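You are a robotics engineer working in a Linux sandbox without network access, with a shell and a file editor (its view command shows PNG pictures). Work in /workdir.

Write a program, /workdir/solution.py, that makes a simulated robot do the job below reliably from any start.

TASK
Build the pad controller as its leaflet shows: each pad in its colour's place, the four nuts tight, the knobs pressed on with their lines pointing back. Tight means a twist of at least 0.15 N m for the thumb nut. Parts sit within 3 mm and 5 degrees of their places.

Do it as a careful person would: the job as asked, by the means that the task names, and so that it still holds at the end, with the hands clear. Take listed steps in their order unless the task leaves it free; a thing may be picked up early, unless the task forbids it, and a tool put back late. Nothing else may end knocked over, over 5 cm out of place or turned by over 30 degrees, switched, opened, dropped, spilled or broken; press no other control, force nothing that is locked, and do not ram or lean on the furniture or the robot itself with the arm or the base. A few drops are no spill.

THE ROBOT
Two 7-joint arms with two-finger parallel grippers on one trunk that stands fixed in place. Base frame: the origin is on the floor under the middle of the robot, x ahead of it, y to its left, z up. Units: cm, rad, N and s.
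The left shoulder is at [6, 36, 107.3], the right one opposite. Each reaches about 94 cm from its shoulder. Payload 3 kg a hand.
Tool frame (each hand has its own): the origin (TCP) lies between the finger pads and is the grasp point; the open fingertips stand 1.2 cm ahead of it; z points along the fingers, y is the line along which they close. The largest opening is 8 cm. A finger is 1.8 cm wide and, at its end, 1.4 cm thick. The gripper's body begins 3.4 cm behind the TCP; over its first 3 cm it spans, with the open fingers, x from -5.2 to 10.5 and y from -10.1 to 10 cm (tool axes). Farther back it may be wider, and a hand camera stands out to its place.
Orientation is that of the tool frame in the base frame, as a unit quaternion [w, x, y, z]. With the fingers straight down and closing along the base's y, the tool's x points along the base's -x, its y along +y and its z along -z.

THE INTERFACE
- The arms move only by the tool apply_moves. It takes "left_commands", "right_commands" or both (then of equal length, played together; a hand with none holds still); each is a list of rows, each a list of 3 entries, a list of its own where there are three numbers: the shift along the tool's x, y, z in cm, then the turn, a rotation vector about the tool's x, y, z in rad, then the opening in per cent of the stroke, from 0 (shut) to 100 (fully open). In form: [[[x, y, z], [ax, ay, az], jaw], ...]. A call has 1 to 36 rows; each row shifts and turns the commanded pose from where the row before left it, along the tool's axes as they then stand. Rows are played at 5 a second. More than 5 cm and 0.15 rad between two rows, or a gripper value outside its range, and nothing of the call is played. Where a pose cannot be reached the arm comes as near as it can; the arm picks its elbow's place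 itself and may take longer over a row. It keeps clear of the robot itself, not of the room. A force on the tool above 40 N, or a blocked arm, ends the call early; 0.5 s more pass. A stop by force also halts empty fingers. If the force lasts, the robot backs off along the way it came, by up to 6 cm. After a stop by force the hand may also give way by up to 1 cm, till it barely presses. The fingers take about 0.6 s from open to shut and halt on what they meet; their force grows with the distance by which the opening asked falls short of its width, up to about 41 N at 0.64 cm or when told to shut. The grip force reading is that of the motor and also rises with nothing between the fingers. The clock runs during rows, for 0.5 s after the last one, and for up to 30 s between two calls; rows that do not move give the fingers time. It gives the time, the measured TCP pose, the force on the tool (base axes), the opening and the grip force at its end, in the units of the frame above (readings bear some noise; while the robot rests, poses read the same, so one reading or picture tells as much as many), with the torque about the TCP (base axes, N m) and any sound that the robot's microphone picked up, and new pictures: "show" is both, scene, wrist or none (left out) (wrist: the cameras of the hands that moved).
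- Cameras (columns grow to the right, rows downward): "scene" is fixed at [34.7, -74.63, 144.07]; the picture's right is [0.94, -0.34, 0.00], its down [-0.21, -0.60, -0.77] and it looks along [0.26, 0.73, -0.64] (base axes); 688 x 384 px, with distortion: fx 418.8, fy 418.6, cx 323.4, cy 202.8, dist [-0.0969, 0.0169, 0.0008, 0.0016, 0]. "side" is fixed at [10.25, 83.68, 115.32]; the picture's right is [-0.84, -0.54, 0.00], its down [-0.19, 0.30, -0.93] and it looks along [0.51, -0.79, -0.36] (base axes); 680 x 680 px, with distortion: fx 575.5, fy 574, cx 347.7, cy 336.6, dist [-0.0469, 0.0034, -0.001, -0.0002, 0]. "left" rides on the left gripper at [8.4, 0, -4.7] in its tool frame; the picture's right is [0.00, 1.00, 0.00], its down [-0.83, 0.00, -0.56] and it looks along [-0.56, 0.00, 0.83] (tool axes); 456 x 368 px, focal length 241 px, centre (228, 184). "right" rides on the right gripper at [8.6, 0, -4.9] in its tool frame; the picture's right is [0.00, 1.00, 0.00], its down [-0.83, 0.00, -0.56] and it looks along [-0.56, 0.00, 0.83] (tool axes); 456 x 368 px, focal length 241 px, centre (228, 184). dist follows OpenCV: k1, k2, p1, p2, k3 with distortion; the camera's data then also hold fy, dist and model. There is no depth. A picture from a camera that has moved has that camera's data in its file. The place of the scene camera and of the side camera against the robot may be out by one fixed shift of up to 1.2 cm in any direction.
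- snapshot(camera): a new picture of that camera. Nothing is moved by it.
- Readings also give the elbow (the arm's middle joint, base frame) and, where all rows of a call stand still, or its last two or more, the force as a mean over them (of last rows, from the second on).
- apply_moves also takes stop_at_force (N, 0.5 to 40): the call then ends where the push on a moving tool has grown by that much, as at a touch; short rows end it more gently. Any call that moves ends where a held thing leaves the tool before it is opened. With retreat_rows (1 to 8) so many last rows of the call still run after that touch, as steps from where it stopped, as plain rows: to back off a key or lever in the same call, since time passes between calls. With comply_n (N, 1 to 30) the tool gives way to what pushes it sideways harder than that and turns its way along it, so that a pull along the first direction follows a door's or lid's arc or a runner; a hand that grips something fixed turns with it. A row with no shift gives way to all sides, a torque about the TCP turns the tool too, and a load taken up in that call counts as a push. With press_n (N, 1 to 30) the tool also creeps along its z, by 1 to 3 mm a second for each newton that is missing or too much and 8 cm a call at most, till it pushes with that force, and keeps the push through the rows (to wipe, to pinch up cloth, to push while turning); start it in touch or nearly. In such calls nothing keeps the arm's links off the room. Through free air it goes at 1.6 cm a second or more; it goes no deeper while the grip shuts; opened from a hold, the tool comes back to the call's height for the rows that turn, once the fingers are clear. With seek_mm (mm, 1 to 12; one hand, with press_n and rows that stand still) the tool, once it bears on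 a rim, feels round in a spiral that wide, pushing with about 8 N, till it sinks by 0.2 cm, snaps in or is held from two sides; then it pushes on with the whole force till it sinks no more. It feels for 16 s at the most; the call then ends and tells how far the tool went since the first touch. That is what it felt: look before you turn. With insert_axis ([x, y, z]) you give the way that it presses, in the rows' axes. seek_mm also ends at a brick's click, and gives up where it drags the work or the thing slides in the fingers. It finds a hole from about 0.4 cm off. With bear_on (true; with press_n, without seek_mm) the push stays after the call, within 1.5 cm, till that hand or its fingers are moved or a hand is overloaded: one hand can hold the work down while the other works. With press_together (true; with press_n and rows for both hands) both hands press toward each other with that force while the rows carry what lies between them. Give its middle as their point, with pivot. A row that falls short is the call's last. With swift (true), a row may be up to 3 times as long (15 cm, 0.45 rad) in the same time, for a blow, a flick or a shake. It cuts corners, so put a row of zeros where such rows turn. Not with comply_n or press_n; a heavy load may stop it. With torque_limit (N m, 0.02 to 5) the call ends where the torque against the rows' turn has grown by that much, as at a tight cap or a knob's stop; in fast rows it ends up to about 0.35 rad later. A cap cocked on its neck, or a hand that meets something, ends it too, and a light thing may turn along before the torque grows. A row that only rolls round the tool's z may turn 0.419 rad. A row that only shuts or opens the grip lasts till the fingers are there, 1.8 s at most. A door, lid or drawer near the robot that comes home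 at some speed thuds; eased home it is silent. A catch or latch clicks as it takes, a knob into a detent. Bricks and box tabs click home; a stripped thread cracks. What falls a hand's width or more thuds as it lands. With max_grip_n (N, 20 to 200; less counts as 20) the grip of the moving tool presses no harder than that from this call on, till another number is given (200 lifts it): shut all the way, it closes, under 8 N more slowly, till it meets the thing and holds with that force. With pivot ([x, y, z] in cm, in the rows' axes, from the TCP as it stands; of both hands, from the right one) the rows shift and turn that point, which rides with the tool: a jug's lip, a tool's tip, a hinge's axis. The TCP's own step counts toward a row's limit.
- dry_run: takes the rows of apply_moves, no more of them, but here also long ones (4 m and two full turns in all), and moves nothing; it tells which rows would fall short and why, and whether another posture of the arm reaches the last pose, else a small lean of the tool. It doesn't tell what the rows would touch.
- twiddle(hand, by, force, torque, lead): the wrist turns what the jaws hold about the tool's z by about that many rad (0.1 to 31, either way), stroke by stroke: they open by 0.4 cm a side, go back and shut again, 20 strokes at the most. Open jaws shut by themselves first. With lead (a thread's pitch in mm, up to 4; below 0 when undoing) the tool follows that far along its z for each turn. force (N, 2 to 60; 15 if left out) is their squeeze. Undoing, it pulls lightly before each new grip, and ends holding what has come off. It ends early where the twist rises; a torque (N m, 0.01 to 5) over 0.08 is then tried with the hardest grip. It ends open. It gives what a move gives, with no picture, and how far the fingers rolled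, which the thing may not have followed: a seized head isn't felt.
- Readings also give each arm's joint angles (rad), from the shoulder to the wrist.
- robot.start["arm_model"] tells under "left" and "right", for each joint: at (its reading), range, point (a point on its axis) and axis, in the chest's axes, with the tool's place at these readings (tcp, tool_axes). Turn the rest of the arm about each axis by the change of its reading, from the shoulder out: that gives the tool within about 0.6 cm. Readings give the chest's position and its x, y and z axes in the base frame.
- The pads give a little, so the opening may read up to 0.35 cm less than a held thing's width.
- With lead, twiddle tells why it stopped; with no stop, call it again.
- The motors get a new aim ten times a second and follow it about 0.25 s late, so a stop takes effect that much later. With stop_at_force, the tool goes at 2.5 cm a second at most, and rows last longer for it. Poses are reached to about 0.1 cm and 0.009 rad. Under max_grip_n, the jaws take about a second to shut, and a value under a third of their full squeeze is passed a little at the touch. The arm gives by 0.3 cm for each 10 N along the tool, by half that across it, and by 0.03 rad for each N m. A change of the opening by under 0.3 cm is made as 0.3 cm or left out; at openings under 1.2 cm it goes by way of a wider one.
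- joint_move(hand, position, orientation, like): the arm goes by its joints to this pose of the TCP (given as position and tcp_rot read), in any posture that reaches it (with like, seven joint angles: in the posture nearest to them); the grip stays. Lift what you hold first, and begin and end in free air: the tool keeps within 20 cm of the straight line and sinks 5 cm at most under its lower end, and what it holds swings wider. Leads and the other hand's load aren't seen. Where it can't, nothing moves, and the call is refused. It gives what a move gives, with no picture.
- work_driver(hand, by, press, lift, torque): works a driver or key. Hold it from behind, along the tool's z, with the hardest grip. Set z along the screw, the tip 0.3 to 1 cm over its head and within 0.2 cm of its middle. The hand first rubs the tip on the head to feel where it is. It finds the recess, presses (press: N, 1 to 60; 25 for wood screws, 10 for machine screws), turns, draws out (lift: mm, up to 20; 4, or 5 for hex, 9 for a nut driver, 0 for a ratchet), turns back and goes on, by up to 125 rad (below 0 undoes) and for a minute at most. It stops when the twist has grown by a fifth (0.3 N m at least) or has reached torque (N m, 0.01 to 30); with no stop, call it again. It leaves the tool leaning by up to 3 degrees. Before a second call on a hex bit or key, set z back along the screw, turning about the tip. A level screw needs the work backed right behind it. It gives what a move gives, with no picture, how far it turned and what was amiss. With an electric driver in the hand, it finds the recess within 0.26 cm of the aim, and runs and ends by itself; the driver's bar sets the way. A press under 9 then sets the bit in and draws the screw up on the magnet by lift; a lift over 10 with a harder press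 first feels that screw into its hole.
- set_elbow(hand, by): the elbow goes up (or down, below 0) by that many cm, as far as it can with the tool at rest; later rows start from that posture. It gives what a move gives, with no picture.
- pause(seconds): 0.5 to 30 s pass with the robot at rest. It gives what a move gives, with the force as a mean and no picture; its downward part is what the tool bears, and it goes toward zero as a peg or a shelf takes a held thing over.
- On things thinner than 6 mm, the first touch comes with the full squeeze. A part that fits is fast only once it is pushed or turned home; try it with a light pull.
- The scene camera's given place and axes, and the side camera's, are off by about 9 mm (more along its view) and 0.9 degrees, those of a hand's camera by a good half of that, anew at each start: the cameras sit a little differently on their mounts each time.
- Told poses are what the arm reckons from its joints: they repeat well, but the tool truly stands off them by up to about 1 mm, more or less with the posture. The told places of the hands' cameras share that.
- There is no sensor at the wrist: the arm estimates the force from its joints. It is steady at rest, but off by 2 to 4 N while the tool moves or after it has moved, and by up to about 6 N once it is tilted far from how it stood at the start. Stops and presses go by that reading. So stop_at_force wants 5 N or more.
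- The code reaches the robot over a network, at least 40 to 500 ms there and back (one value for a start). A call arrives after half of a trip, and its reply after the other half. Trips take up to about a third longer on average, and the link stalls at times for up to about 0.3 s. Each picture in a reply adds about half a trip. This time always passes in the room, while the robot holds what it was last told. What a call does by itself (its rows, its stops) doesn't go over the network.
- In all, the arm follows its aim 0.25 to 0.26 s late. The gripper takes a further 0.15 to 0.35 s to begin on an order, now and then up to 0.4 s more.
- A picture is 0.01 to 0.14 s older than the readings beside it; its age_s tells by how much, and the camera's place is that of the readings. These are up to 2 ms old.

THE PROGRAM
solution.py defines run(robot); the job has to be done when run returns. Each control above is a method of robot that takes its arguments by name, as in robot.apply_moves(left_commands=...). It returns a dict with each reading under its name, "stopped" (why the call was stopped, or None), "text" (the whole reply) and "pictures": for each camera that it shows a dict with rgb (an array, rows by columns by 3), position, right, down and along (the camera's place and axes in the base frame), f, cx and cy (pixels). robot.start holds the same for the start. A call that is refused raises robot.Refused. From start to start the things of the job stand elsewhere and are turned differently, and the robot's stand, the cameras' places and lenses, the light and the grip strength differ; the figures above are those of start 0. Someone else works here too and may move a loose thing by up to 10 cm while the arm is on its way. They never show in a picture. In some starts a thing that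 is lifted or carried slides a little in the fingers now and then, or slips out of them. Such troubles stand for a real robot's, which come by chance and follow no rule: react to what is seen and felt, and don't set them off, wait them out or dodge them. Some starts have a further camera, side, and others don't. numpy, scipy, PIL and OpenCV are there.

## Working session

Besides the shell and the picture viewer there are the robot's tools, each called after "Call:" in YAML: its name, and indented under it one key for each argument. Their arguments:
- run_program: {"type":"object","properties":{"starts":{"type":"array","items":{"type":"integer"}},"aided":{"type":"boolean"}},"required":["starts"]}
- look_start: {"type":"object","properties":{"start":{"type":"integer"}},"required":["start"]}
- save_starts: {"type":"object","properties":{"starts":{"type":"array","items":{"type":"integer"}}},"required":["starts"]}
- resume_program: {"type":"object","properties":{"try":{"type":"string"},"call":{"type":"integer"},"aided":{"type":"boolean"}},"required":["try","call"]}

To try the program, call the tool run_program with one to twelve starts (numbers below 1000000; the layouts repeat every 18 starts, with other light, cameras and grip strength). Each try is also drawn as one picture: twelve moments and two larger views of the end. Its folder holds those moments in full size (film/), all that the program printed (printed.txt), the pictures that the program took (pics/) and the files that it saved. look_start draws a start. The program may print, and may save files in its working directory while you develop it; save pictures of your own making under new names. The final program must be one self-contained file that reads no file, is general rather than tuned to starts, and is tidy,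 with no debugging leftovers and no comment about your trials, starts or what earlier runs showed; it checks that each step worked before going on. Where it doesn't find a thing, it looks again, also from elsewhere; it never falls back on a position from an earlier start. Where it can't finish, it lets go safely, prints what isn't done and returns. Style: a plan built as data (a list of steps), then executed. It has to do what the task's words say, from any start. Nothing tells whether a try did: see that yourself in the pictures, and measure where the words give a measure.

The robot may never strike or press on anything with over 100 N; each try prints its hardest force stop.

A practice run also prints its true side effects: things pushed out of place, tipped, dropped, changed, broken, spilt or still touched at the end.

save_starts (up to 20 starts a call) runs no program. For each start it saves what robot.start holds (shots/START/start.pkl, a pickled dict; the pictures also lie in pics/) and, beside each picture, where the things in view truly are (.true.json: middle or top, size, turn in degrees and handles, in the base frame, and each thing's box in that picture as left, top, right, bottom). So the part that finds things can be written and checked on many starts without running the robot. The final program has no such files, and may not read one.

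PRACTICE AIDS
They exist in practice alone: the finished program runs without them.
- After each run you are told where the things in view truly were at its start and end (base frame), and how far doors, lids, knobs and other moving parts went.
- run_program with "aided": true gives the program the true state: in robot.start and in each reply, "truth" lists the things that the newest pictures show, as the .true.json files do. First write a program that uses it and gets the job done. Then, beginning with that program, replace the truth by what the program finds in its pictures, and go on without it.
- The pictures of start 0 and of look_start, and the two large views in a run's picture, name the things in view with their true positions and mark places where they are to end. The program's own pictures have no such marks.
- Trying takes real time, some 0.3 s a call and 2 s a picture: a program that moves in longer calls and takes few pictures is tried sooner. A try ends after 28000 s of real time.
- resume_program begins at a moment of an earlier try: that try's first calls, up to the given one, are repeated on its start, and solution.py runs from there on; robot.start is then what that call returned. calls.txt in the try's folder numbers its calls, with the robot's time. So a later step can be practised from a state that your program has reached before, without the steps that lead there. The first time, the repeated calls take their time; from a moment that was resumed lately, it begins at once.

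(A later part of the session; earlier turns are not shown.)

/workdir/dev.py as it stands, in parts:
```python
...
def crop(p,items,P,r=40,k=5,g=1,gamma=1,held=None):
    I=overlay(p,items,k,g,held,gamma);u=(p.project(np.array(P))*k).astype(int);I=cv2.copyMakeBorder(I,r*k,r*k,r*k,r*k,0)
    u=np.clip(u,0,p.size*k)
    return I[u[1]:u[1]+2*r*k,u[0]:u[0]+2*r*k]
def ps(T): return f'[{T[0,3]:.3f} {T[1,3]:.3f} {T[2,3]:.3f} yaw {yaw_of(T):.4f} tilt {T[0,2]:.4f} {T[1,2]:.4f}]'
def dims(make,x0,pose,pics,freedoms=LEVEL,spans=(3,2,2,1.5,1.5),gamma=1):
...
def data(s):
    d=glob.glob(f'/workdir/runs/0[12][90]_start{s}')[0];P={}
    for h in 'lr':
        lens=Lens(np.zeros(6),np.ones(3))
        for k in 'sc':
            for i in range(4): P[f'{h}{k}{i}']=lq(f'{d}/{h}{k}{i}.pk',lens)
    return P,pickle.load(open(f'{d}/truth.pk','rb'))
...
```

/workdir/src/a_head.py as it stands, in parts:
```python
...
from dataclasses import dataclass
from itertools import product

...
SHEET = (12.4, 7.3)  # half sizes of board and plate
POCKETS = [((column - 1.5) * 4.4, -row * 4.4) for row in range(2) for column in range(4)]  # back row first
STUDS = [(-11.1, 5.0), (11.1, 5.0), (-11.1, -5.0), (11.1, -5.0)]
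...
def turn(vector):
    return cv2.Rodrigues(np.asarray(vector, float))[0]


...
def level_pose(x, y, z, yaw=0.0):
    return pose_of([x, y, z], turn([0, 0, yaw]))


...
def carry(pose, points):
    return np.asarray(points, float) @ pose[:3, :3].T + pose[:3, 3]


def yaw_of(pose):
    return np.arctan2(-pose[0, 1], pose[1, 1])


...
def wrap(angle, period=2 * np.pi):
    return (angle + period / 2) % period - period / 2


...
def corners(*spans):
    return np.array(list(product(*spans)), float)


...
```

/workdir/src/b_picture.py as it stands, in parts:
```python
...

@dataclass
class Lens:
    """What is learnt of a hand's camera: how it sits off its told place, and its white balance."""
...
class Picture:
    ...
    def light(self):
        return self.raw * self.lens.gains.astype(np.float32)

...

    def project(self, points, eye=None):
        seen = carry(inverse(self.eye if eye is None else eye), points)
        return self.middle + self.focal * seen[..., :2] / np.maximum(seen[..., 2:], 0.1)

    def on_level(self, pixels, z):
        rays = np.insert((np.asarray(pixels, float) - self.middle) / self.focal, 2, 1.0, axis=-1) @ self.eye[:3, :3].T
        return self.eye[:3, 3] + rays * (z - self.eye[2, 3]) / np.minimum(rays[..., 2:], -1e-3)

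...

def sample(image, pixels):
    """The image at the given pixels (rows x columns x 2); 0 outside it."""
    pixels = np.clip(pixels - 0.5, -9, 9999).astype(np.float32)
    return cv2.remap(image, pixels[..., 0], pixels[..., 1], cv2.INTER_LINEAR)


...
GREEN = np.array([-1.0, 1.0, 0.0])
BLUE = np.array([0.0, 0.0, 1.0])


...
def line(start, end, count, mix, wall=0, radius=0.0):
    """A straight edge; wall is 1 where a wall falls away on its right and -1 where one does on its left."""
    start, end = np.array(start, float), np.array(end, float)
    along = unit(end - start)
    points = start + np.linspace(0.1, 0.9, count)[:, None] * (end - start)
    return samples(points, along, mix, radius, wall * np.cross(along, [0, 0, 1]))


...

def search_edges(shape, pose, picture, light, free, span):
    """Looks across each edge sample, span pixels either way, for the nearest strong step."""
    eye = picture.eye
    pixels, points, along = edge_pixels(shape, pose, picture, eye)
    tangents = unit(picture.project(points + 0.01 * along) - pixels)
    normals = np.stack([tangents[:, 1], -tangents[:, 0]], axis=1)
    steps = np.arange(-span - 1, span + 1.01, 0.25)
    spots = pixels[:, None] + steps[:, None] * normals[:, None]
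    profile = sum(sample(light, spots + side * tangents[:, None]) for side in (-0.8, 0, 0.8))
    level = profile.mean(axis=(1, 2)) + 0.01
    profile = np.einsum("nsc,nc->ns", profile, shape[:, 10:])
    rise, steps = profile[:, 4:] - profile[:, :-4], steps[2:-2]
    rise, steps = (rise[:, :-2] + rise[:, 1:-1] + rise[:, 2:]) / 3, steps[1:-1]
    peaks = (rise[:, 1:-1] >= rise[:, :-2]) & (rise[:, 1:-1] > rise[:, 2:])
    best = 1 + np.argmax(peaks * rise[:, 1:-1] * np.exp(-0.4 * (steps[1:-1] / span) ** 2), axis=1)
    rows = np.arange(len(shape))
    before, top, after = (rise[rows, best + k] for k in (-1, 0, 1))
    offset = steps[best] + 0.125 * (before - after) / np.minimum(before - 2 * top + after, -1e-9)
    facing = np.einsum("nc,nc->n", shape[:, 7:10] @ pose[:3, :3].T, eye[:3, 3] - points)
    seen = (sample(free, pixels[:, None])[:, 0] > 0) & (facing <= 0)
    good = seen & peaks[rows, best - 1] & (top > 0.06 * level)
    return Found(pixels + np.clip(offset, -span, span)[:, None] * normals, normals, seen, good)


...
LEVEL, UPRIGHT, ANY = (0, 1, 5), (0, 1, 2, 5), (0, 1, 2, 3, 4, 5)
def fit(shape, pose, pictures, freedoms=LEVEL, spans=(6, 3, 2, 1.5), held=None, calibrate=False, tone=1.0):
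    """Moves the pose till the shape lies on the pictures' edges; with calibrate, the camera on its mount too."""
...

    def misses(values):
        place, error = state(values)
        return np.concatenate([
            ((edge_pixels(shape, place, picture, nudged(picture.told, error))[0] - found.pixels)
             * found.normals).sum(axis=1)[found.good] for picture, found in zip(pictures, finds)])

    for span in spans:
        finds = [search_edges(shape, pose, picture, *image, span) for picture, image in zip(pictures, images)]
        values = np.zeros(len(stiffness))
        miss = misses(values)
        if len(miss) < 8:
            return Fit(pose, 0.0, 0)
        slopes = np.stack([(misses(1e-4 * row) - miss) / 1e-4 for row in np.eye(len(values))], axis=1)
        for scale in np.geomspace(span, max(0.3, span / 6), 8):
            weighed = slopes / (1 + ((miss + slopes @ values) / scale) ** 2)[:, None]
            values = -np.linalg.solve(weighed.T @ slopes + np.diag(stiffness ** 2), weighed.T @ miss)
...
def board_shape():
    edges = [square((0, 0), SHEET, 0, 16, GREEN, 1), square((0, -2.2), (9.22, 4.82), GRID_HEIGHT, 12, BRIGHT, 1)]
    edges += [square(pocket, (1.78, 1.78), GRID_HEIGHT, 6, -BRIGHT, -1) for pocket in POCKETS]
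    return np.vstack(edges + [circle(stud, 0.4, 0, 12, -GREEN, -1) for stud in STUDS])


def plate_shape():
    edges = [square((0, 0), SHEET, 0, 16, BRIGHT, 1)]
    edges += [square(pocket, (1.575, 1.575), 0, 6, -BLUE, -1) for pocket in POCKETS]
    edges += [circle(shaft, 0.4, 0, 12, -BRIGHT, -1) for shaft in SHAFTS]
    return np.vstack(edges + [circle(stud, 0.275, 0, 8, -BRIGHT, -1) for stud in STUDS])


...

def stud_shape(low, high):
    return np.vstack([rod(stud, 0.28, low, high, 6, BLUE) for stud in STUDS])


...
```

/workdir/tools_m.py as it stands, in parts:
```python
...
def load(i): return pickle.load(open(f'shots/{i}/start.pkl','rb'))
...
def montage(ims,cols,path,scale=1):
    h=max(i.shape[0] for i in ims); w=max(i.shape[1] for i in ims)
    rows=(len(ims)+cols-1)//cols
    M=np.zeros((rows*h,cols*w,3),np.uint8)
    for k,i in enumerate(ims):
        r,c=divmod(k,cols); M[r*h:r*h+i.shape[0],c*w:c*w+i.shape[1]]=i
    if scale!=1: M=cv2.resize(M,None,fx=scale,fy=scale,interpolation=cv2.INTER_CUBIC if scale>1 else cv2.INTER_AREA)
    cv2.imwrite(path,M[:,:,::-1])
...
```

```bash
cd /workdir; cat > src/d_sight.py <<'E'
# ---------------------------------------------------------------- finding things

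class Chart:
    """A level grid."""

    def __init__(self, low, high, step):
        self.low, self.step = np.array(low[:2], float), step
        self.places = np.stack(np.meshgrid(*(np.arange(low[k], high[k], step) for k in range(2)), indexing="ij"), -1)

    def pixels(self, picture, z):
        return picture.project(np.insert(self.places, 2, z, axis=-1))

    def cells(self, places):
        return (np.asarray(places)[..., :2] - self.low) / self.step

    def read(self, values, places):
        cells = np.clip(self.cells(places).round().astype(int), 0, np.array(values.shape) - 1)
        return values[cells[..., 0], cells[..., 1]]

    def outline(self, places):
        mask = np.zeros(self.places.shape[:2], np.uint8)
        cv2.fillConvexPoly(mask, cv2.convexHull(self.cells(places)[:, ::-1].round().astype(np.int32)), 1)
        return mask > 0

    def clearance(self, taken):
        return self.step * cv2.distanceTransform(np.uint8(~taken), cv2.DIST_L2, cv2.DIST_MASK_PRECISE)


BENCH = Chart((20, -85), (115, 85), 0.5)

# A stencil is a colour and rectangles (middle, half sizes, weight) that have it (above 0) or lack it, painted in turn.
STENCILS = {
    "board": ("green", [((0, 0), (13.9, 8.8), -1), ((0, 0), SHEET, 1), ((0, -2.2), (9.2, 4.8), -0.3)]),
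    "plate": ("white", [((0, 0), (13.9, 8.8), -1), ((0, 0), SHEET, 1), *((p, (1.6, 1.6), -1) for p in POCKETS)]),
    "base": ("black", [((0, 0), (14.1, 9.0), -1), ((0, 0), (12.6, 7.5), 1)]),
}


def match_stencil(name, pictures, z):
    """The level pose at which the stencil fits the pictures best, and how well (1 at the most)."""
    colour, rectangles = STENCILS[name]
    votes = views = 0
    for picture in pictures:
        pixels, free = BENCH.pixels(picture, z), picture.free().astype(np.float32)
        votes = votes + sample(free * np.where(picture.shows(colour), 1, -1).astype(np.float32), pixels)
        views = views + sample(free, pixels)
    evidence = votes / np.maximum(views, 1)
    patch, best = Chart((-17, -17), (17.1, 17.1), BENCH.step).places, (-1, None)
    for yaw in np.radians(np.arange(0, 360, 3)):
        own, stencil = patch @ turn([0, 0, yaw])[:2, :2], np.zeros(patch.shape[:2], np.float32)
        for middle, half, weight in rectangles:
            stencil[(abs(own - middle) < half).all(axis=-1)] = weight
        scores = cv2.filter2D(evidence, -1, stencil, borderType=cv2.BORDER_CONSTANT) / abs(stencil).sum()
        if scores.max() > best[0]:
            best = scores.max(), level_pose(*BENCH.places.reshape(-1, 2)[scores.argmax()], z, yaw)
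    return best[1], best[0]


def facing_front(base, pictures):
    """The base's pose, turned so that the longer of the two labels on its floor lies at the back."""
    ends = corners(np.r_[-4.6:-2.8:0.2, 2.8:4.6:0.2], np.r_[3.1:4.2:0.2], (0,))
    lead = 0
    for picture in pictures:
        back, front = (picture.project(carry(base, ends * [1, side, 1]))[None] for side in (1, -1))
        if sample(picture.free(), np.r_[back, front]).all():
            lead += np.log(sample(picture.light, back).mean() / sample(picture.light, front).mean())
    return base @ level_pose(0, 0, 0, 0 if lead > 0 else np.pi), abs(lead)


Sighting = namedtuple("Sighting", "colour place area outline whole")
PART_COLOURS = {"red": 1.5, "yellow": 1.5, "blue": 1.5, "purple": 1.5, "brass": 1.5, "black": 1.8}  # and heights


def sightings(picture, table):
    """The patches of the picture that could be pads, nuts or knobs lying on the table."""
    found, free = [], picture.free()
    rim = cv2.erode(free, np.ones((3, 3), np.uint8), borderValue=0) == 0
    for colour, height in PART_COLOURS.items():
        mask = np.uint8(picture.shows(colour)) * free
        if colour == "black":
            mask = cv2.morphologyEx(mask, cv2.MORPH_CLOSE, np.ones((5, 5), np.uint8))
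        mask = cv2.morphologyEx(mask, cv2.MORPH_OPEN, np.ones((3, 3), np.uint8))
        for contour in cv2.findContours(mask, cv2.RETR_EXTERNAL, cv2.CHAIN_APPROX_NONE)[0]:
            pixels = contour[:, 0]
            if len(pixels) < 16:
                continue
            z = table + 0.6 * height
            outline = picture.on_level(pixels + 0.5, z)[:, :2].astype(np.float32)
            moments = cv2.moments(outline)
            if 1.2 < moments["m00"] < 40:
                place = np.array([moments["m10"] / moments["m00"], moments["m01"] / moments["m00"], z])
                found.append(Sighting(colour, place, moments["m00"], outline, not rim[pixels[:, 1], pixels[:, 0]].any()))
    return found


E
python - <<'E'
import re
s=open('/workdir/src/b_picture.py').read()
s=s.replace('''@dataclass
class Lens:''','''# Each colour as the logarithms of red to green and of blue to green; white and black differ in brightness alone.
CHROMAS = {"red": (2.17, -0.21), "yellow": (0.4, -2.28), "blue": (-0.93, 1.07), "purple": (0.74, 1.35),
           "green": (-1.79, -1.08), "brass": (0.38, -1.2), "wood": (0.47, -0.6), "teal": (-1.6, 0.1),
           "orange": (1.25, -1.6), "white": (0.03, -0.05)}
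COLOURS = [*CHROMAS, "black"]


@dataclass
class Lens:''')
s=s.replace('''    def project(self, points, eye=None):''','''    @cached_property
    def labels(self):
        logs = np.log(cv2.GaussianBlur(self.light, (0, 0), 0.8) + 0.002)
        chroma = logs[..., [0, 2]] - logs[..., 1:2]
        labels = np.argmin([((chroma - centre) ** 2).sum(axis=-1) for centre in np.float32([*CHROMAS.values()])], 0)
        wood = logs[labels == COLOURS.index("wood"), 1]
        dark = logs[..., 1] < (np.percentile(wood, 35) if len(wood) else -2.8) + 0.7
        return np.where(dark & (labels == COLOURS.index("white")), COLOURS.index("black"), labels)

    def shows(self, *colours):
        return np.isin(self.labels, [COLOURS.index(colour) for colour in colours])

    def project(self, points, eye=None):''')
s=s.replace('''def sample(image, pixels):''','''def white_balance(pictures):
    """The gains that make the gripper's fingers grey."""
    whites = []
    for picture in pictures:
        fingers = picture.raw[cv2.erode(1 - picture.free(), np.ones((15, 15), np.uint8), borderValue=0) > 0]
        whites.append(np.median(fingers[fingers.mean(axis=1) > np.percentile(fingers.mean(axis=1), 60)], axis=0))
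    white = np.median(whites, axis=0)
    return white[1] / white


def sample(image, pixels):''')
s=s.replace('''def stud_shape(low, high):''','''def slab_shape():
    ends = [line((-12, -7.5, 0), (12, -7.5, 0), 20, -WARM, 1), line((12, 7.5, 0), (-12, 7.5, 0), 20, -WARM, 1)]
    for z, wall in ((0, 1), (1.05, -1)):
        ends += [line((12.6, -7, z), (12.6, 7, z), 12, -WARM, wall), line((-12.6, 7, z), (-12.6, -7, z), 12, -WARM, wall)]
    return np.vstack(ends)


def stud_shape(low, high):''')
s=s.replace('''BLUE = np.array([0.0, 0.0, 1.0])''','''BLUE = np.array([0.0, 0.0, 1.0])
WARM = np.array([1.0, 0.0, -1.0])''')
open('/workdir/src/b_picture.py','w').write(s)
s=open('/workdir/src/a_head.py').read()
s=s.replace("from itertools","from functools import cached_property\nfrom itertools")
open('/workdir/src/a_head.py','w').write(s)
E
cat >> dev.py <<'E'
COL=np.array([(255,0,0),(255,255,0),(0,0,255),(160,0,255),(0,160,0),(255,160,0),(110,80,50),(0,160,160),(255,90,0),(255,255,255),(0,0,0)],np.uint8)
E
cat > t2.py <<'E'
from dev import *
import time
res={}
for s in range(18,36):
    t0=time.time();P,T=data(s)
    S={h:[P[f'{h}s{i}'] for i in range(4)] for h in 'lr'}
    for h in 'lr': S[h][0].lens.gains=white_balance(S[h])
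    al=S['l']+S['r'];o={}
    line_=f'{s%18:2d}'
    for h,name,shape,z in (('l','board',board_shape(),76.16),('r','plate',plate_shape(),76.2)):
        B,sc=match_stencil(name,al,z);t=[t for t in T if name in t['name']][0]
        f=fit(shape,B,[P[h+'c0']],LEVEL,(10,8,6,4))
        f=fit(shape,f.pose,[P[f'{h}c{i}'] for i in range(4)],UPRIGHT,(16,12,10,8,6,4,3,2,1.5),calibrate=True);o[name]=f.pose;o[h]=S[h][0].lens
        line_+=f' {name} {sc:.2f} {f.share:.2f} d {(f.pose[:2,3]-t["centre"][:2]).round(2)} z {f.pose[2,3]-z:.2f} {np.degrees(wrap(yaw_of(f.pose)-np.radians(t["yaw"]))):.1f}'
    C,sc=match_stencil('base',al,75.6);f=fit(slab_shape(),C,al,LEVEL,(6,4,3,2));C2,lead=facing_front(f.pose,al);o['base']=C2
    print(line_,f'base {sc:.2f} {f.share:.2f} {lead:.1f}',C2[:2,3].round(1),np.degrees(yaw_of(C2)).round(1),f'{time.time()-t0:.0f}s')
    res[s]=o
pickle.dump({s:{k:(v if isinstance(v,np.ndarray) else (v.error,v.gains)) for k,v in o.items()} for s,o in res.items()},open('tmp/res.pk','wb'))
E
python t2.py
```

```text
 0 board 0.76 0.91 d [0.04 0.05] z 0.04 0.5 plate 0.85 1.00 d [0.01 0.07] z 0.10 0.2 base 0.70 0.28 3.4 [74.2  8.3] -87.5 3s
 1 board 0.69 0.91 d [0.01 0.07] z -0.09 -0.0 plate 0.67 1.00 d [-0.01 -0.06] z 0.10 -0.3 base 0.67 0.31 0.5 [67.1 -6.9] 90.4 3s
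 2 board 0.72 0.91 d [0.01 0.  ] z -0.11 0.4 plate 0.83 1.00 d [ 0.07 -0.01] z 0.05 -0.0 base 0.67 0.26 2.9 [ 63.6 -11.5] -93.8 3s
 3 board 0.72 0.92 d [-0.02  0.05] z 0.02 -0.2 plate 0.83 1.00 d [0.01 0.01] z 0.04 -0.2 base 0.68 0.50 2.0 [62.9 -1.9] -89.5 3s
 4 board 0.74 0.93 d [-0.    0.04] z 0.08 0.1 plate 0.79 1.00 d [-0.01  0.08] z 0.01 -0.5 base 0.69 0.35 3.9 [78.2  3.1] -90.4 3s
 5 board 0.74 0.88 d [ 0.05 -0.07] z 0.02 -0.1 plate 0.75 1.00 d [-0.02 -0.01] z 0.09 0.1 base 0.69 0.20 2.1 [78.4  7.3] -89.2 3s
 6 board 0.75 0.89 d [-0.03 -0.06] z 0.06 0.1 plate 0.84 1.00 d [-0.03  0.04] z 0.01 -0.2 base 0.66 0.32 0.0 [76.9  2.2] 90.0 3s
 7 board 0.75 0.92 d [-0.   -0.03] z -0.04 0.0 plate 0.72 1.00 d [ 0.03 -0.07] z 0.05 -0.2 base 0.71 0.38 4.4 [78.3  3.2] -89.9 3s
 8 board 0.73 0.91 d [-0.01  0.05] z -0.07 -0.5 plate 0.79 1.00 d [0.09 0.01] z 0.12 0.1 base 0.69 0.34 4.4 [73.3 -7.2] -90.3 3s
 9 board 0.69 0.92 d [0.05 0.03] z 0.08 -0.4 plate 0.74 0.99 d [-0.01  0.14] z 0.13 0.2 base 0.68 0.32 3.0 [74.  -6.8] -89.6 3s
10 board 0.72 0.93 d [0.07 0.03] z 0.16 -0.4 plate 0.81 1.00 d [-0.04  0.03] z 0.03 -0.4 base 0.68 0.32 4.6 [68.7  3. ] -91.4 3s
11 board 0.70 0.93 d [ 0.03 -0.  ] z -0.03 -0.2 plate 0.80 1.00 d [0.01 0.01] z 0.04 0.2 base 0.65 0.47 3.0 [73.1 -7.4] -91.1 3s
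12 board 0.74 0.93 d [-0.   -0.01] z 0.06 -0.2 plate 0.80 1.00 d [-0.04  0.03] z -0.06 -0.3 base 0.67 0.40 2.5 [72.8  3.2] -90.6 3s
13 board 0.72 0.93 d [0.01 0.04] z 0.04 0.1 plate 0.85 1.00 d [-0.06 -0.03] z 0.03 -0.2 base 0.68 0.25 4.5 [63.7 -1.8] -90.1 3s
14 board 0.67 0.92 d [ 0.05 -0.07] z -0.08 0.4 plate 0.85 1.00 d [-0.03 -0.07] z 0.04 0.1 base 0.66 0.41 3.1 [68.7 -1.9] -90.2 3s
15 board 0.68 0.93 d [ 0.04 -0.04] z -0.00 0.6 plate 0.85 1.00 d [ 0.02 -0.02] z 0.19 -0.5 base 0.70 0.16 0.0 [ 76.7 -12.9] -89.2 3s
16 board 0.67 0.91 d [-0.07 -0.09] z -0.04 0.8 plate 0.79 0.99 d [ 0.05 -0.1 ] z 0.00 0.0 base 0.67 0.49 2.9 [68.3  3.1] -89.6 3s
17 board 0.66 0.93 d [0.01 0.09] z -0.05 0.4 plate 0.84 1.00 d [0.03 0.  ] z -0.05 -0.4 base 0.69 0.25 1.2 [77.6 -8. ] -94.7 3s
```

```bash
cd /workdir; cat >> dev.py <<'E'
def cal(s):
    P,T=data(s);o=pickle.load(open('/workdir/tmp/res.pk','rb'))[s]
    for h in 'lr': P[h+'s0'].lens.error,P[h+'s0'].lens.gains=o[h]
    return P,T,o
E
cat > t1.py <<'E'
from dev import *
ims=[]
for s,t in ((20,'rs1'),(20,'rs2'),(33,'rs2'),(35,'rs2'),(24,'rs2'),(24,'ls2')):
    P,T,o=cal(s);ims.append(crop(P[t],[(np.vstack([slab_shape(),stud_shape(1,2.1)]),o['base'])],o['base'][:3,3],r=150,k=2,g=2)[::-1,::-1])
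montage(ims,3,'tmp/m1.png')
E
python t1.py
```

```text
(no output)
```

View /workdir/tmp/m1.png

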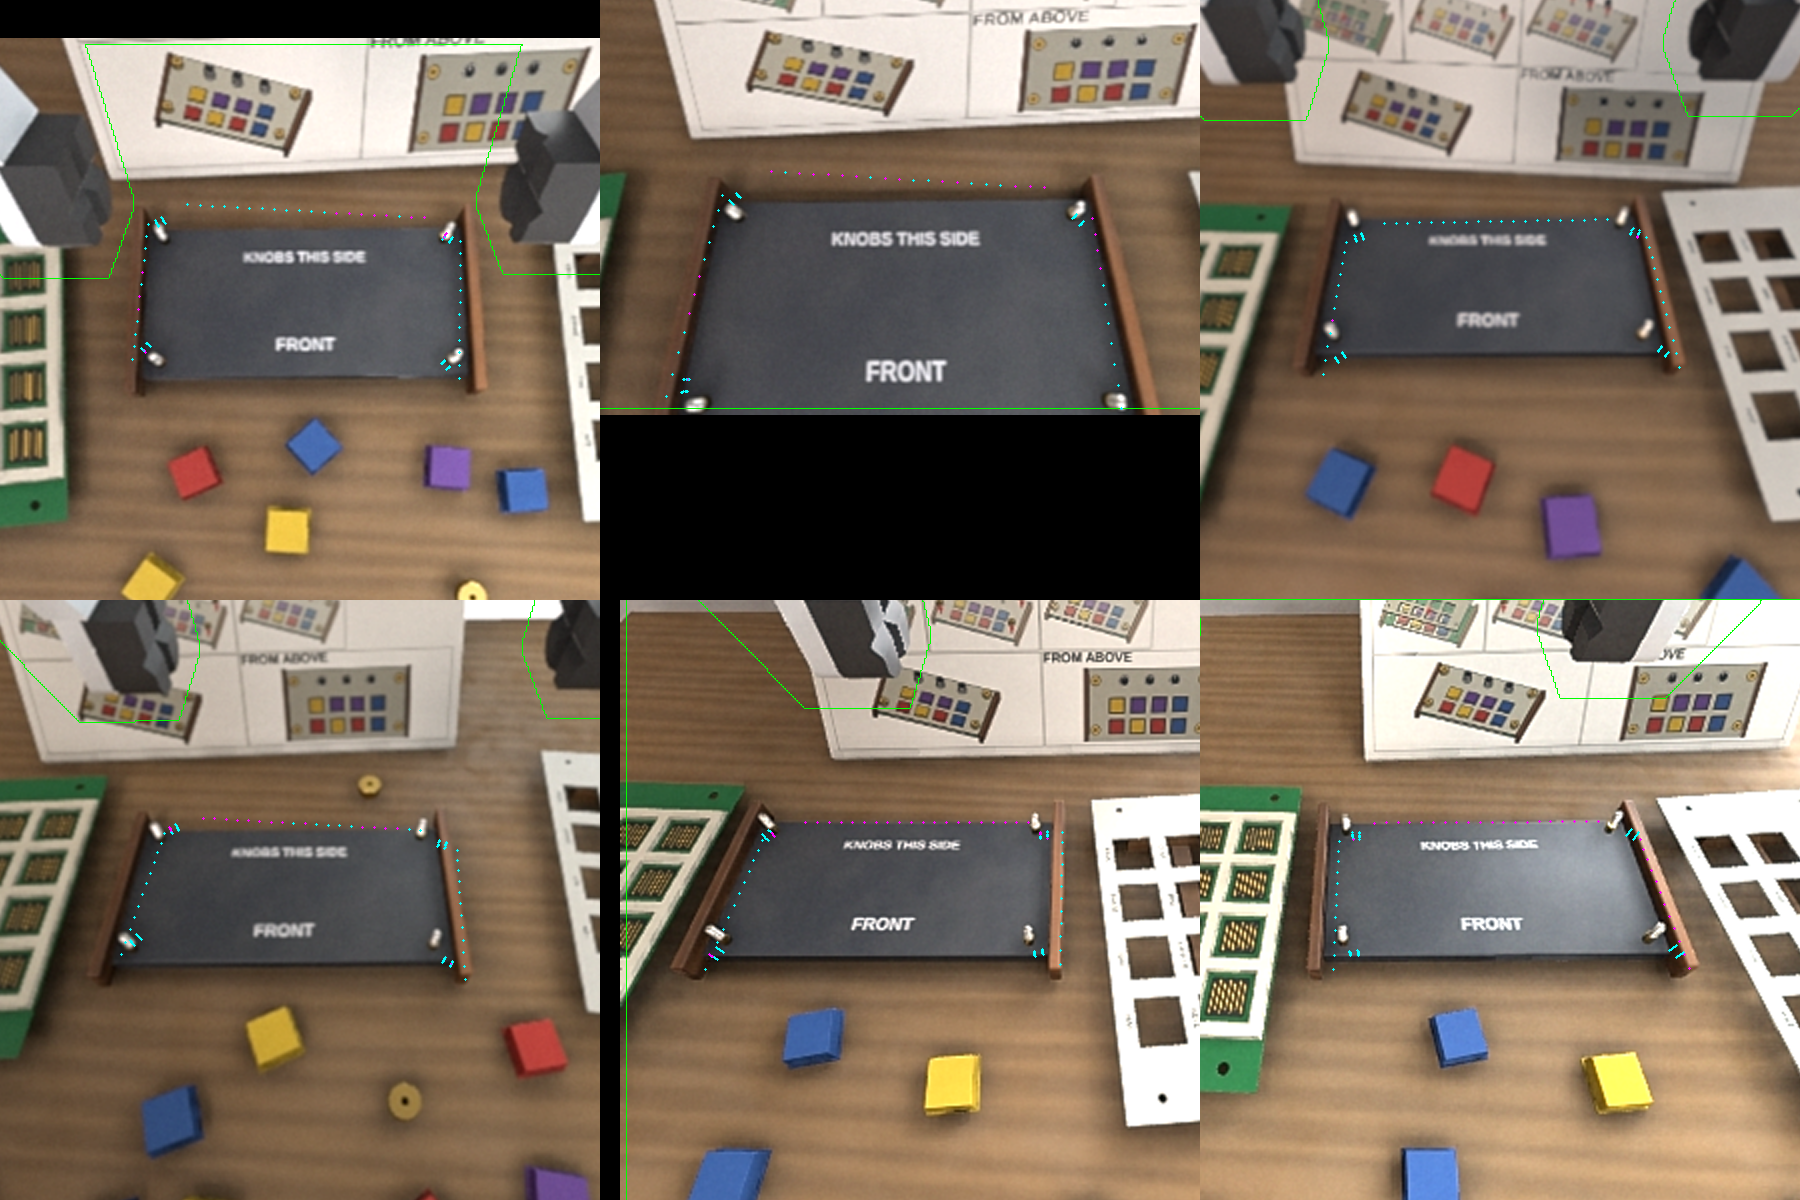

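```bash
cd /workdir; cat > t1.py <<'E'
from dev import *
def make(hy,hx,zc,zb):
    ends=[]
    for z,wall in ((0,1),(zb,-1)):
        ends+=[line((-12,-hy,z),(12,-hy,z),20,-WARM,wall),line((12,hy,z),(-12,hy,z),20,-WARM,wall)]
    for z,wall in ((0,1),(zc,-1)):
        ends+=[line((hx,-6,z),(hx,6,z),12,-WARM,wall),line((-hx,6,z),(-hx,-6,z),12,-WARM,wall)]
    return np.vstack(ends)
STENCILS['base']=("black", [((0, 0), (14.1, 8.0), -1), ((0, 0), (12.6, 6.5), 1)])
ims=[]
for s in (20,24,25,29,33):
    P,T,o=cal(s);al=[P[h+t] for h in 'lr' for t in ('s1','s2','c0')]
    C,sc=match_stencil('base',al,75.6)
    f=fit(make(6.4,12.6,1.05,-.6),C,al,LEVEL,(6,4,3));print(sc,f.share)
    sh_,ps_=dims(make,dict(hy=6.4,hx=12.6,zc=1.05,zb=-.6),f.pose,al,spans=(4,3,2,2))
    g=fit(stud_shape(1,2.1),ps_[0],al,LEVEL,(3,2,1.5),tone=.2);print('    ',ps(g.pose),g.share)
    ims.append(crop(P['rs2'],[(np.vstack([sh_,stud_shape(1,2.1)]),ps_[0])],ps_[0][:3,3],r=150,k=2,g=2)[::-1,::-1])
montage(ims[:3],3,'tmp/m1.png')
E
python t1.py
```

```text
0.8419629 0.39148936170212767
212 0.303 {'hy': 6.479, 'hx': 13.069, 'zc': 1.595, 'zb': -1.171}
    [63.907 -11.924 75.600 yaw 1.5723 tilt 0.0000 0.0000]
     [63.487 -11.734 75.600 yaw 1.5654 tilt 0.0000 0.0000] 0.5
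0.8061835 0.25868725868725867
182 0.242 {'hy': 6.499, 'hx': 12.889, 'zc': 4.452, 'zb': -1.159}
    [77.938 2.474 75.600 yaw 1.5701 tilt 0.0000 0.0000]
     [78.076 2.253 75.600 yaw 1.5995 tilt 0.0000 0.0000] 0.15104166666666666
0.8534622 0.352059925093633
265 0.151 {'hy': 6.018, 'hx': 12.749, 'zc': 1.11, 'zb': -1.367}
    [78.534 3.004 75.600 yaw 1.5707 tilt 0.0000 0.0000]
     [78.244 3.326 75.600 yaw 1.5552 tilt 0.0000 0.0000] 0.30851063829787234
0.80268615 0.375
266 0.172 {'hy': 6.024, 'hx': 12.799, 'zc': 1.3, 'zb': -1.256}
    [73.485 -7.015 75.600 yaw 1.5701 tilt 0.0000 0.0000]
     [73.623 -7.166 75.600 yaw 1.5665 tilt 0.0000 0.0000] 0.34146341463414637
0.8567271 0.39705882352941174
247 0.21 {'hy': 6.719, 'hx': 13.115, 'zc': 2.241, 'zb': 0.897}
    [77.932 -12.065 75.600 yaw 1.5700 tilt 0.0000 0.0000]
     [78.736 -12.440 75.600 yaw 1.5724 tilt 0.0000 0.0000] 0.4079601990049751
```

View /workdir/tmp/m1.png

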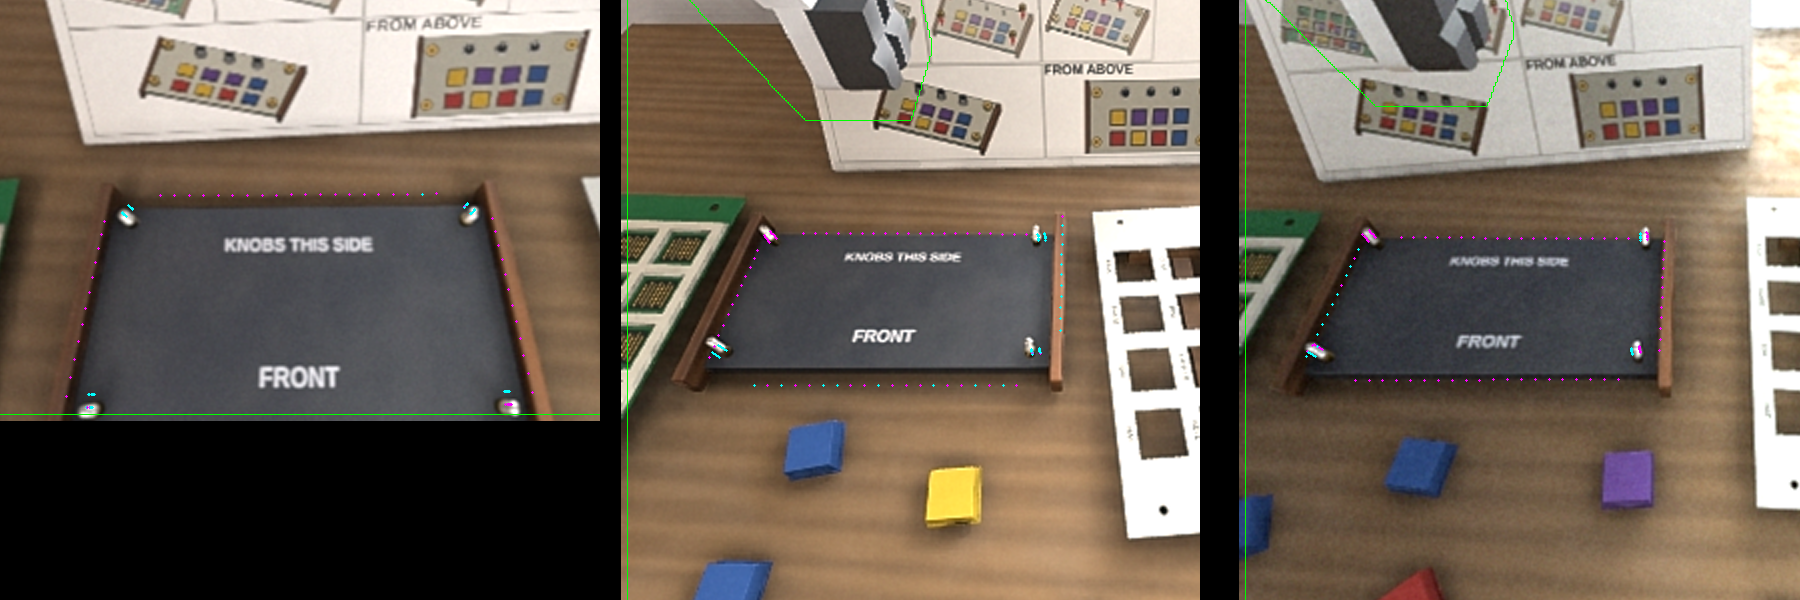

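```bash
cd /workdir; cat > t1.py <<'E'
from dev import *
STENCILS['base']=("black", [((0, 0), (14.1, 8.0), -1), ((0, 0), (12.6, 6.5), 1)])
ims=[]
for s in (24,25,29):
    P,T,o=cal(s);al=[P[h+t] for h in 'lr' for t in ('s2',)]
    C,sc=match_stencil('base',al,75.6)
    ch=Chart((-9,-15),(9,15),.05)
    sc=[]
    for z in np.arange(74.2,76,.1):
        W=np.insert(ch.places+C[:2,3],2,z,axis=-1)
        I=[sample(p.light[...,2],p.project(W))[70:-70,150:-150] for p in al]
        sc.append((np.corrcoef(I[0].ravel(),I[1].ravel())[0,1].round(2),round(z,1)))
    z=max(sc)[1];print(max(sc),C[:2,3])
    W=np.insert(ch.places+C[:2,3],2,z,axis=-1)
    for p in al: ims.append((np.clip(sample(p.light,p.project(W))*3,0,1)**(1/2.2)*255).astype(np.uint8)[::-1,::-1])
montage(ims,2,'tmp/m1.png',1.3)
E
python t1.py
```

```text
(np.float64(0.91), np.float64(75.5)) [78.  3.]
(np.float64(0.95), np.float64(75.6)) [78.5  3. ]
(np.float64(0.9), np.float64(75.6)) [73.5 -7. ]
```

View /workdir/tmp/m1.png

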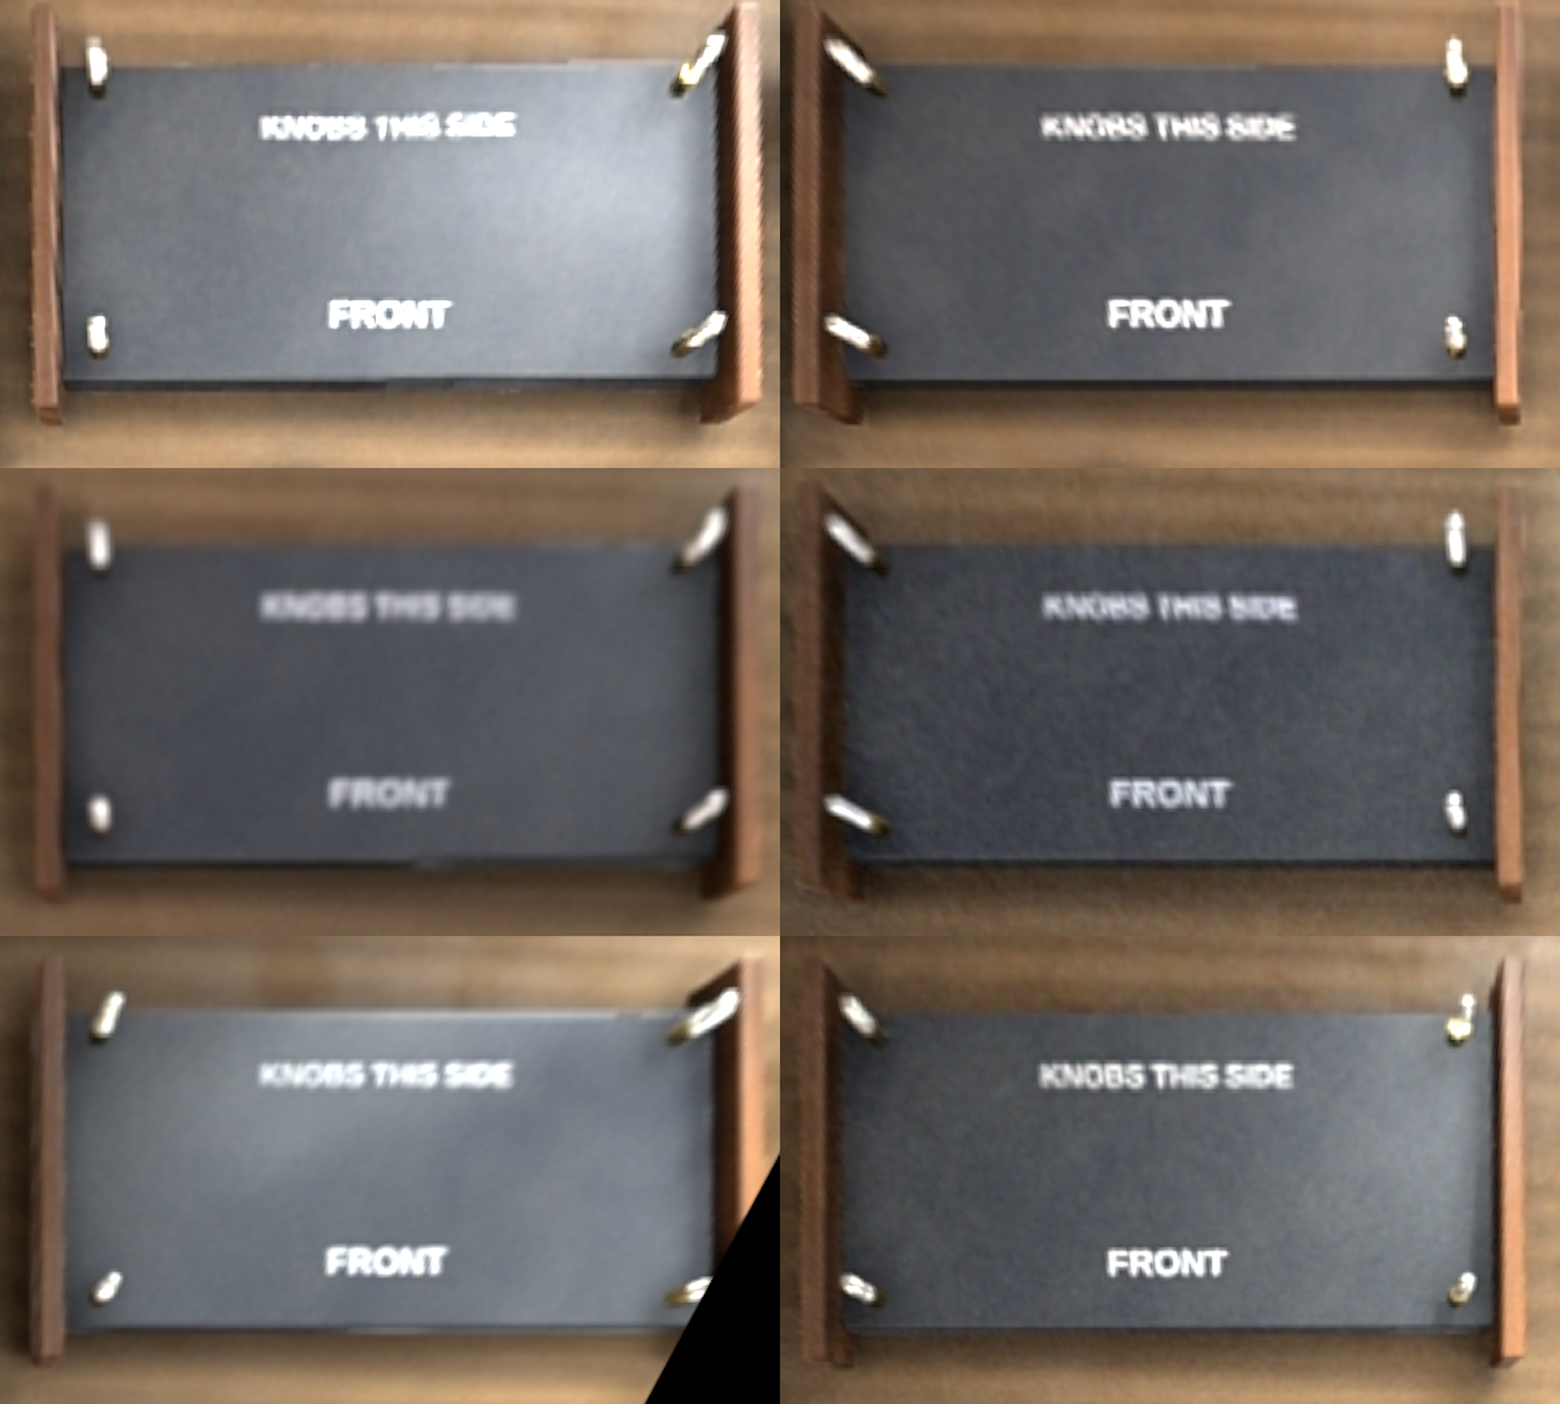

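```bash
cd /workdir; python - <<'E'
s=open('/workdir/src/b_picture.py').read()
a=s.index('def slab_shape');b=s.index('def stud_shape')
s=s[:a]+'''def slab_shape():
    rims = [(a, b, z, wall) for a, b in (((-10, -6), (10, -6)), ((12.6, -5), (12.6, 5)))
            for z, wall in ((0, 1), (-0.35 if a[1] == b[1] else 1.05, -1))]
    return np.vstack([line((k * a[0], k * a[1], z), (k * b[0], k * b[1], z), 14, -WARM, wall)
                      for a, b, z, wall in rims for k in (-1, 1)])


'''+s[b:]
open('/workdir/src/b_picture.py','w').write(s)
s=open('/workdir/src/d_sight.py').read()
s=s.replace('[((0, 0), (14.1, 9.0), -1), ((0, 0), (12.6, 7.5), 1)]','[((0, 0), (14.1, 7.5), -1), ((0, 0), (12.6, 6.0), 1)]')
open('/workdir/src/d_sight.py','w').write(s)
E
cat > t1.py <<'E'
from dev import *
res=pickle.load(open('tmp/res.pk','rb'))
for s in range(18,36):
    P,T,o=cal(s);al=[P[h+t] for h in 'lr' for t in ('s0','s1','s2','s3','c0')]
    C,sc=match_stencil('base',al,75.6)
    f=fit(slab_shape(),C,al,LEVEL,(6,4,3,2),tone=.2);C2,lead=facing_front(f.pose,al)
    g=fit(stud_shape(1,2.1),C2,al,LEVEL,(3,2,1.5),tone=.2)
    res[s]['base']=C2
    st=carry(C2,[(*p,0) for p in STUDS])
    rl=np.hypot(st[:,0]-6,st[:,1]-36);rr=np.hypot(st[:,0]-6,st[:,1]+36)
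    print(s%18,f'{sc:.2f} {f.share:.2f} {lead:.1f}',C2[:2,3].round(2),np.degrees(yaw_of(C2)).round(1),(g.pose-C2)[:2,3].round(2),f'{g.share:.2f}','reach L',rl.round(0),'R',rr.round(0),'mid',np.hypot(C2[0,3]-6,C2[1,3]-np.array([36,-36])).round(0), 'board',o['board'][:2,3].round(0),'plate',o['plate'][:2,3].round(0))
pickle.dump(res,open('tmp/res.pk','wb'))
E
python t1.py
```

```text
0 0.79 0.35 4.8 [73.6  8.1] -89.0 [-0.01 -0.09] 0.53 reach L [74. 83. 65. 74.] R [91. 80. 83. 71.] mid [73. 81.] board [69. 33.] plate [ 67. -18.]
1 0.81 0.45 4.0 [68.36 -6.96] -90.1 [-0.26  0.21] 0.39 reach L [75. 86. 66. 79.] R [78. 70. 70. 60.] mid [76. 69.] board [67. 18.] plate [ 64. -30.]
2 0.81 0.28 3.0 [ 63.5  -11.85] -90.3 [-0.04  0.14] 0.43 reach L [73. 86. 64. 79.] R [72. 64. 63. 54.] mid [75. 62.] board [59. 14.] plate [ 59. -39.]
3 0.82 0.63 3.0 [63.53 -1.95] -89.7 [-0.04  0.06] 0.59 reach L [68. 80. 59. 72.] R [77. 67. 69. 57.] mid [69. 67.] board [61. 21.] plate [ 64. -27.]
4 0.79 0.38 4.4 [78.6   2.93] -89.6 [ 0.13 -0.24] 0.32 reach L [81. 89. 71. 81.] R [92. 83. 84. 73.] mid [80. 82.] board [72. 28.] plate [ 74. -27.]
5 0.79 0.38 3.7 [78.46  7.95] -90.0 [ 0.09 -0.06] 0.47 reach L [79. 87. 70. 78.] R [95. 84. 87. 75.] mid [78. 85.] board [74. 33.] plate [ 75. -19.]
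6 0.77 0.27 3.3 [78.46  2.81] -89.1 [0.02 0.24] 0.46 reach L [80. 89. 71. 81.] R [92. 82. 84. 73.] mid [80. 82.] board [76. 26.] plate [ 75. -21.]
7 0.80 0.34 4.5 [78.46  3.01] -89.8 [-0.22  0.26] 0.34 reach L [80. 89. 71. 81.] R [92. 82. 84. 73.] mid [80. 82.] board [75. 28.] plate [ 76. -24.]
8 0.82 0.45 4.6 [73.36 -6.93] -90.0 [ 0.16 -0.09] 0.60 reach L [79. 90. 70. 83.] R [83. 75. 74. 65.] mid [80. 73.] board [68. 17.] plate [ 67. -29.]
9 0.80 0.29 4.2 [73.52 -6.99] -89.8 [-0.04  0.03] 0.66 reach L [79. 90. 70. 83.] R [83. 75. 74. 65.] mid [80. 73.] board [68. 18.] plate [ 67. -36.]
10 0.82 0.47 4.7 [68.61  3.02] -89.5 [ 0.31 -0.51] 0.33 reach L [71. 81. 62. 73.] R [84. 73. 76. 64.] mid [71. 74.] board [65. 27.] plate [ 67. -24.]
11 0.77 0.46 3.9 [73.37 -7.  ] -90.0 [ 0.34 -0.26] 0.39 reach L [79. 90. 70. 83.] R [83. 75. 74. 65.] mid [80. 73.] board [69. 17.] plate [ 68. -33.]
12 0.76 0.45 3.2 [73.02  3.03] -90.3 [-0.3   0.27] 0.22 reach L [75. 84. 66. 76.] R [88. 77. 80. 68.] mid [75. 78.] board [70. 29.] plate [ 67. -22.]
13 0.82 0.18 4.5 [63.65 -1.87] -89.4 [-0.05 -0.09] 0.44 reach L [68. 80. 59. 72.] R [77. 67. 69. 58.] mid [69. 67.] board [58. 22.] plate [ 56. -28.]
14 0.81 0.28 2.9 [68.76 -1.79] -88.9 [-0.26 -0.12] 0.35 reach L [73. 84. 63. 76.] R [81. 72. 73. 62.] mid [73. 71.] board [63. 23.] plate [ 62. -27.]
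15 0.80 0.22 3.0 [ 78.03 -12.09] -90.1 [ 0.78 -0.29] 0.32 reach L [85. 97. 77. 89.] R [85. 78. 76. 68.] mid [87. 76.] board [73. 13.] plate [ 75. -35.]
16 0.80 0.26 2.9 [68.41  3.04] -90.8 [0.15 0.03] 0.71 reach L [71. 80. 62. 72.] R [84. 73. 76. 64.] mid [71. 74.] board [63. 28.] plate [ 65. -25.]
17 0.80 0.25 3.2 [78.3  -7.69] -89.8 [ 0.06 -1.75] 0.00 reach L [84. 95. 75. 87.] R [87. 79. 78. 69.] mid [84. 78.] board [78. 17.] plate [ 80. -36.]
```

```bash
cd /workdir; python - <<'E'
s=open('/workdir/src/b_picture.py').read()
s=s.replace("def search_edges(shape, pose, picture, light, free, span):","def search_edges(shape, pose, picture, light, free, span, faintest=0.06):")
s=s.replace("(top > 0.06 * level)","(top > faintest * level)")
s=s.replace("finds = [search_edges(shape, pose, picture, *image, span) for picture, image in zip(pictures, images)]","finds = [search_edges(shape, pose, picture, *image, span, 0.06 * tone)\n                 for picture, image in zip(pictures, images)]")
open('/workdir/src/b_picture.py','w').write(s)
E
sed -i 's/(6,4,3,2),tone=.2);C2/(8,6,4,3,2),tone=.2);C2/; s/,.reach L.*$/)/' t1.py; python t1.py
```

```text
0 0.79 0.41 4.8 [73.54  8.09] -89.6 [ 0.01 -0.05] 0.52
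1 0.81 0.46 4.0 [68.36 -6.96] -90.1 [-0.44  0.28] 0.25
2 0.81 0.28 3.0 [ 63.49 -11.84] -90.3 [-0.03  0.14] 0.43
3 0.82 0.63 3.0 [63.53 -1.95] -89.7 [-0.05  0.07] 0.61
4 0.79 0.48 4.4 [78.61  2.98] -89.7 [ 0.11 -0.27] 0.34
5 0.79 0.44 3.7 [78.48  7.94] -89.9 [ 0.03 -0.02] 0.50
6 0.77 0.25 2.4 [77.94  2.87] -92.3 [0.37 0.12] 0.46
7 0.80 0.41 4.5 [78.45  3.01] -89.8 [0.   0.03] 0.46
8 0.82 0.46 4.6 [73.37 -6.93] -90.0 [ 0.16 -0.08] 0.60
9 0.80 0.35 4.2 [73.53 -6.98] -89.8 [-0.04  0.02] 0.66
10 0.82 0.45 4.6 [68.65  3.02] -89.5 [ 0.42 -0.78] 0.20
11 0.77 0.52 3.9 [73.41 -6.99] -89.8 [ 0.3  -0.28] 0.39
12 0.76 0.48 3.4 [73.05  3.03] -90.2 [0.08 0.1 ] 0.31
13 0.82 0.19 4.6 [63.62 -1.84] -89.5 [-0.03 -0.13] 0.44
14 0.81 0.32 2.9 [68.75 -1.81] -89.1 [-0.27 -0.08] 0.37
15 0.80 0.23 3.1 [ 78.06 -12.1 ] -89.8 [ 0.79 -0.33] 0.29
16 0.80 0.27 2.9 [68.41  3.04] -90.8 [0.14 0.02] 0.68
17 0.80 0.26 0.3 [78.31 -8.94] -89.7 [ 0.96 -2.2 ] 0.09
```

```bash
cd /workdir; cat > t3.py <<'E'
from dev import *
ims=[]
for s,t in ((35,'rs2'),(35,'ls2'),(35,'rs1'),(31,'rs1'),(31,'ls1'),(31,'ls2')):
    P,T,o=cal(s);ims.append(crop(P[t],[(np.vstack([slab_shape(),stud_shape(1,2.1)]),o['base'])],o['base'][:3,3],r=120,k=2,g=2,gamma=.2)[::-1,::-1])
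    print(o['l'][0],o['r'][0])
montage(ims,3,'tmp/m1.png')
E
python t3.py
```

```text
[-0.401  0.291 -0.058  0.004  0.008  0.   ] [ 0.29  -0.159 -0.276 -0.008  0.015  0.004]
[-0.401  0.291 -0.058  0.004  0.008  0.   ] [ 0.29  -0.159 -0.276 -0.008  0.015  0.004]
[-0.401  0.291 -0.058  0.004  0.008  0.   ] [ 0.29  -0.159 -0.276 -0.008  0.015  0.004]
[ 0.298  0.507  0.529  0.003  0.007 -0.011] [-0.057  0.056  0.257  0.008  0.003 -0.009]
[ 0.298  0.507  0.529  0.003  0.007 -0.011] [-0.057  0.056  0.257  0.008  0.003 -0.009]
[ 0.298  0.507  0.529  0.003  0.007 -0.011] [-0.057  0.056  0.257  0.008  0.003 -0.009]
```

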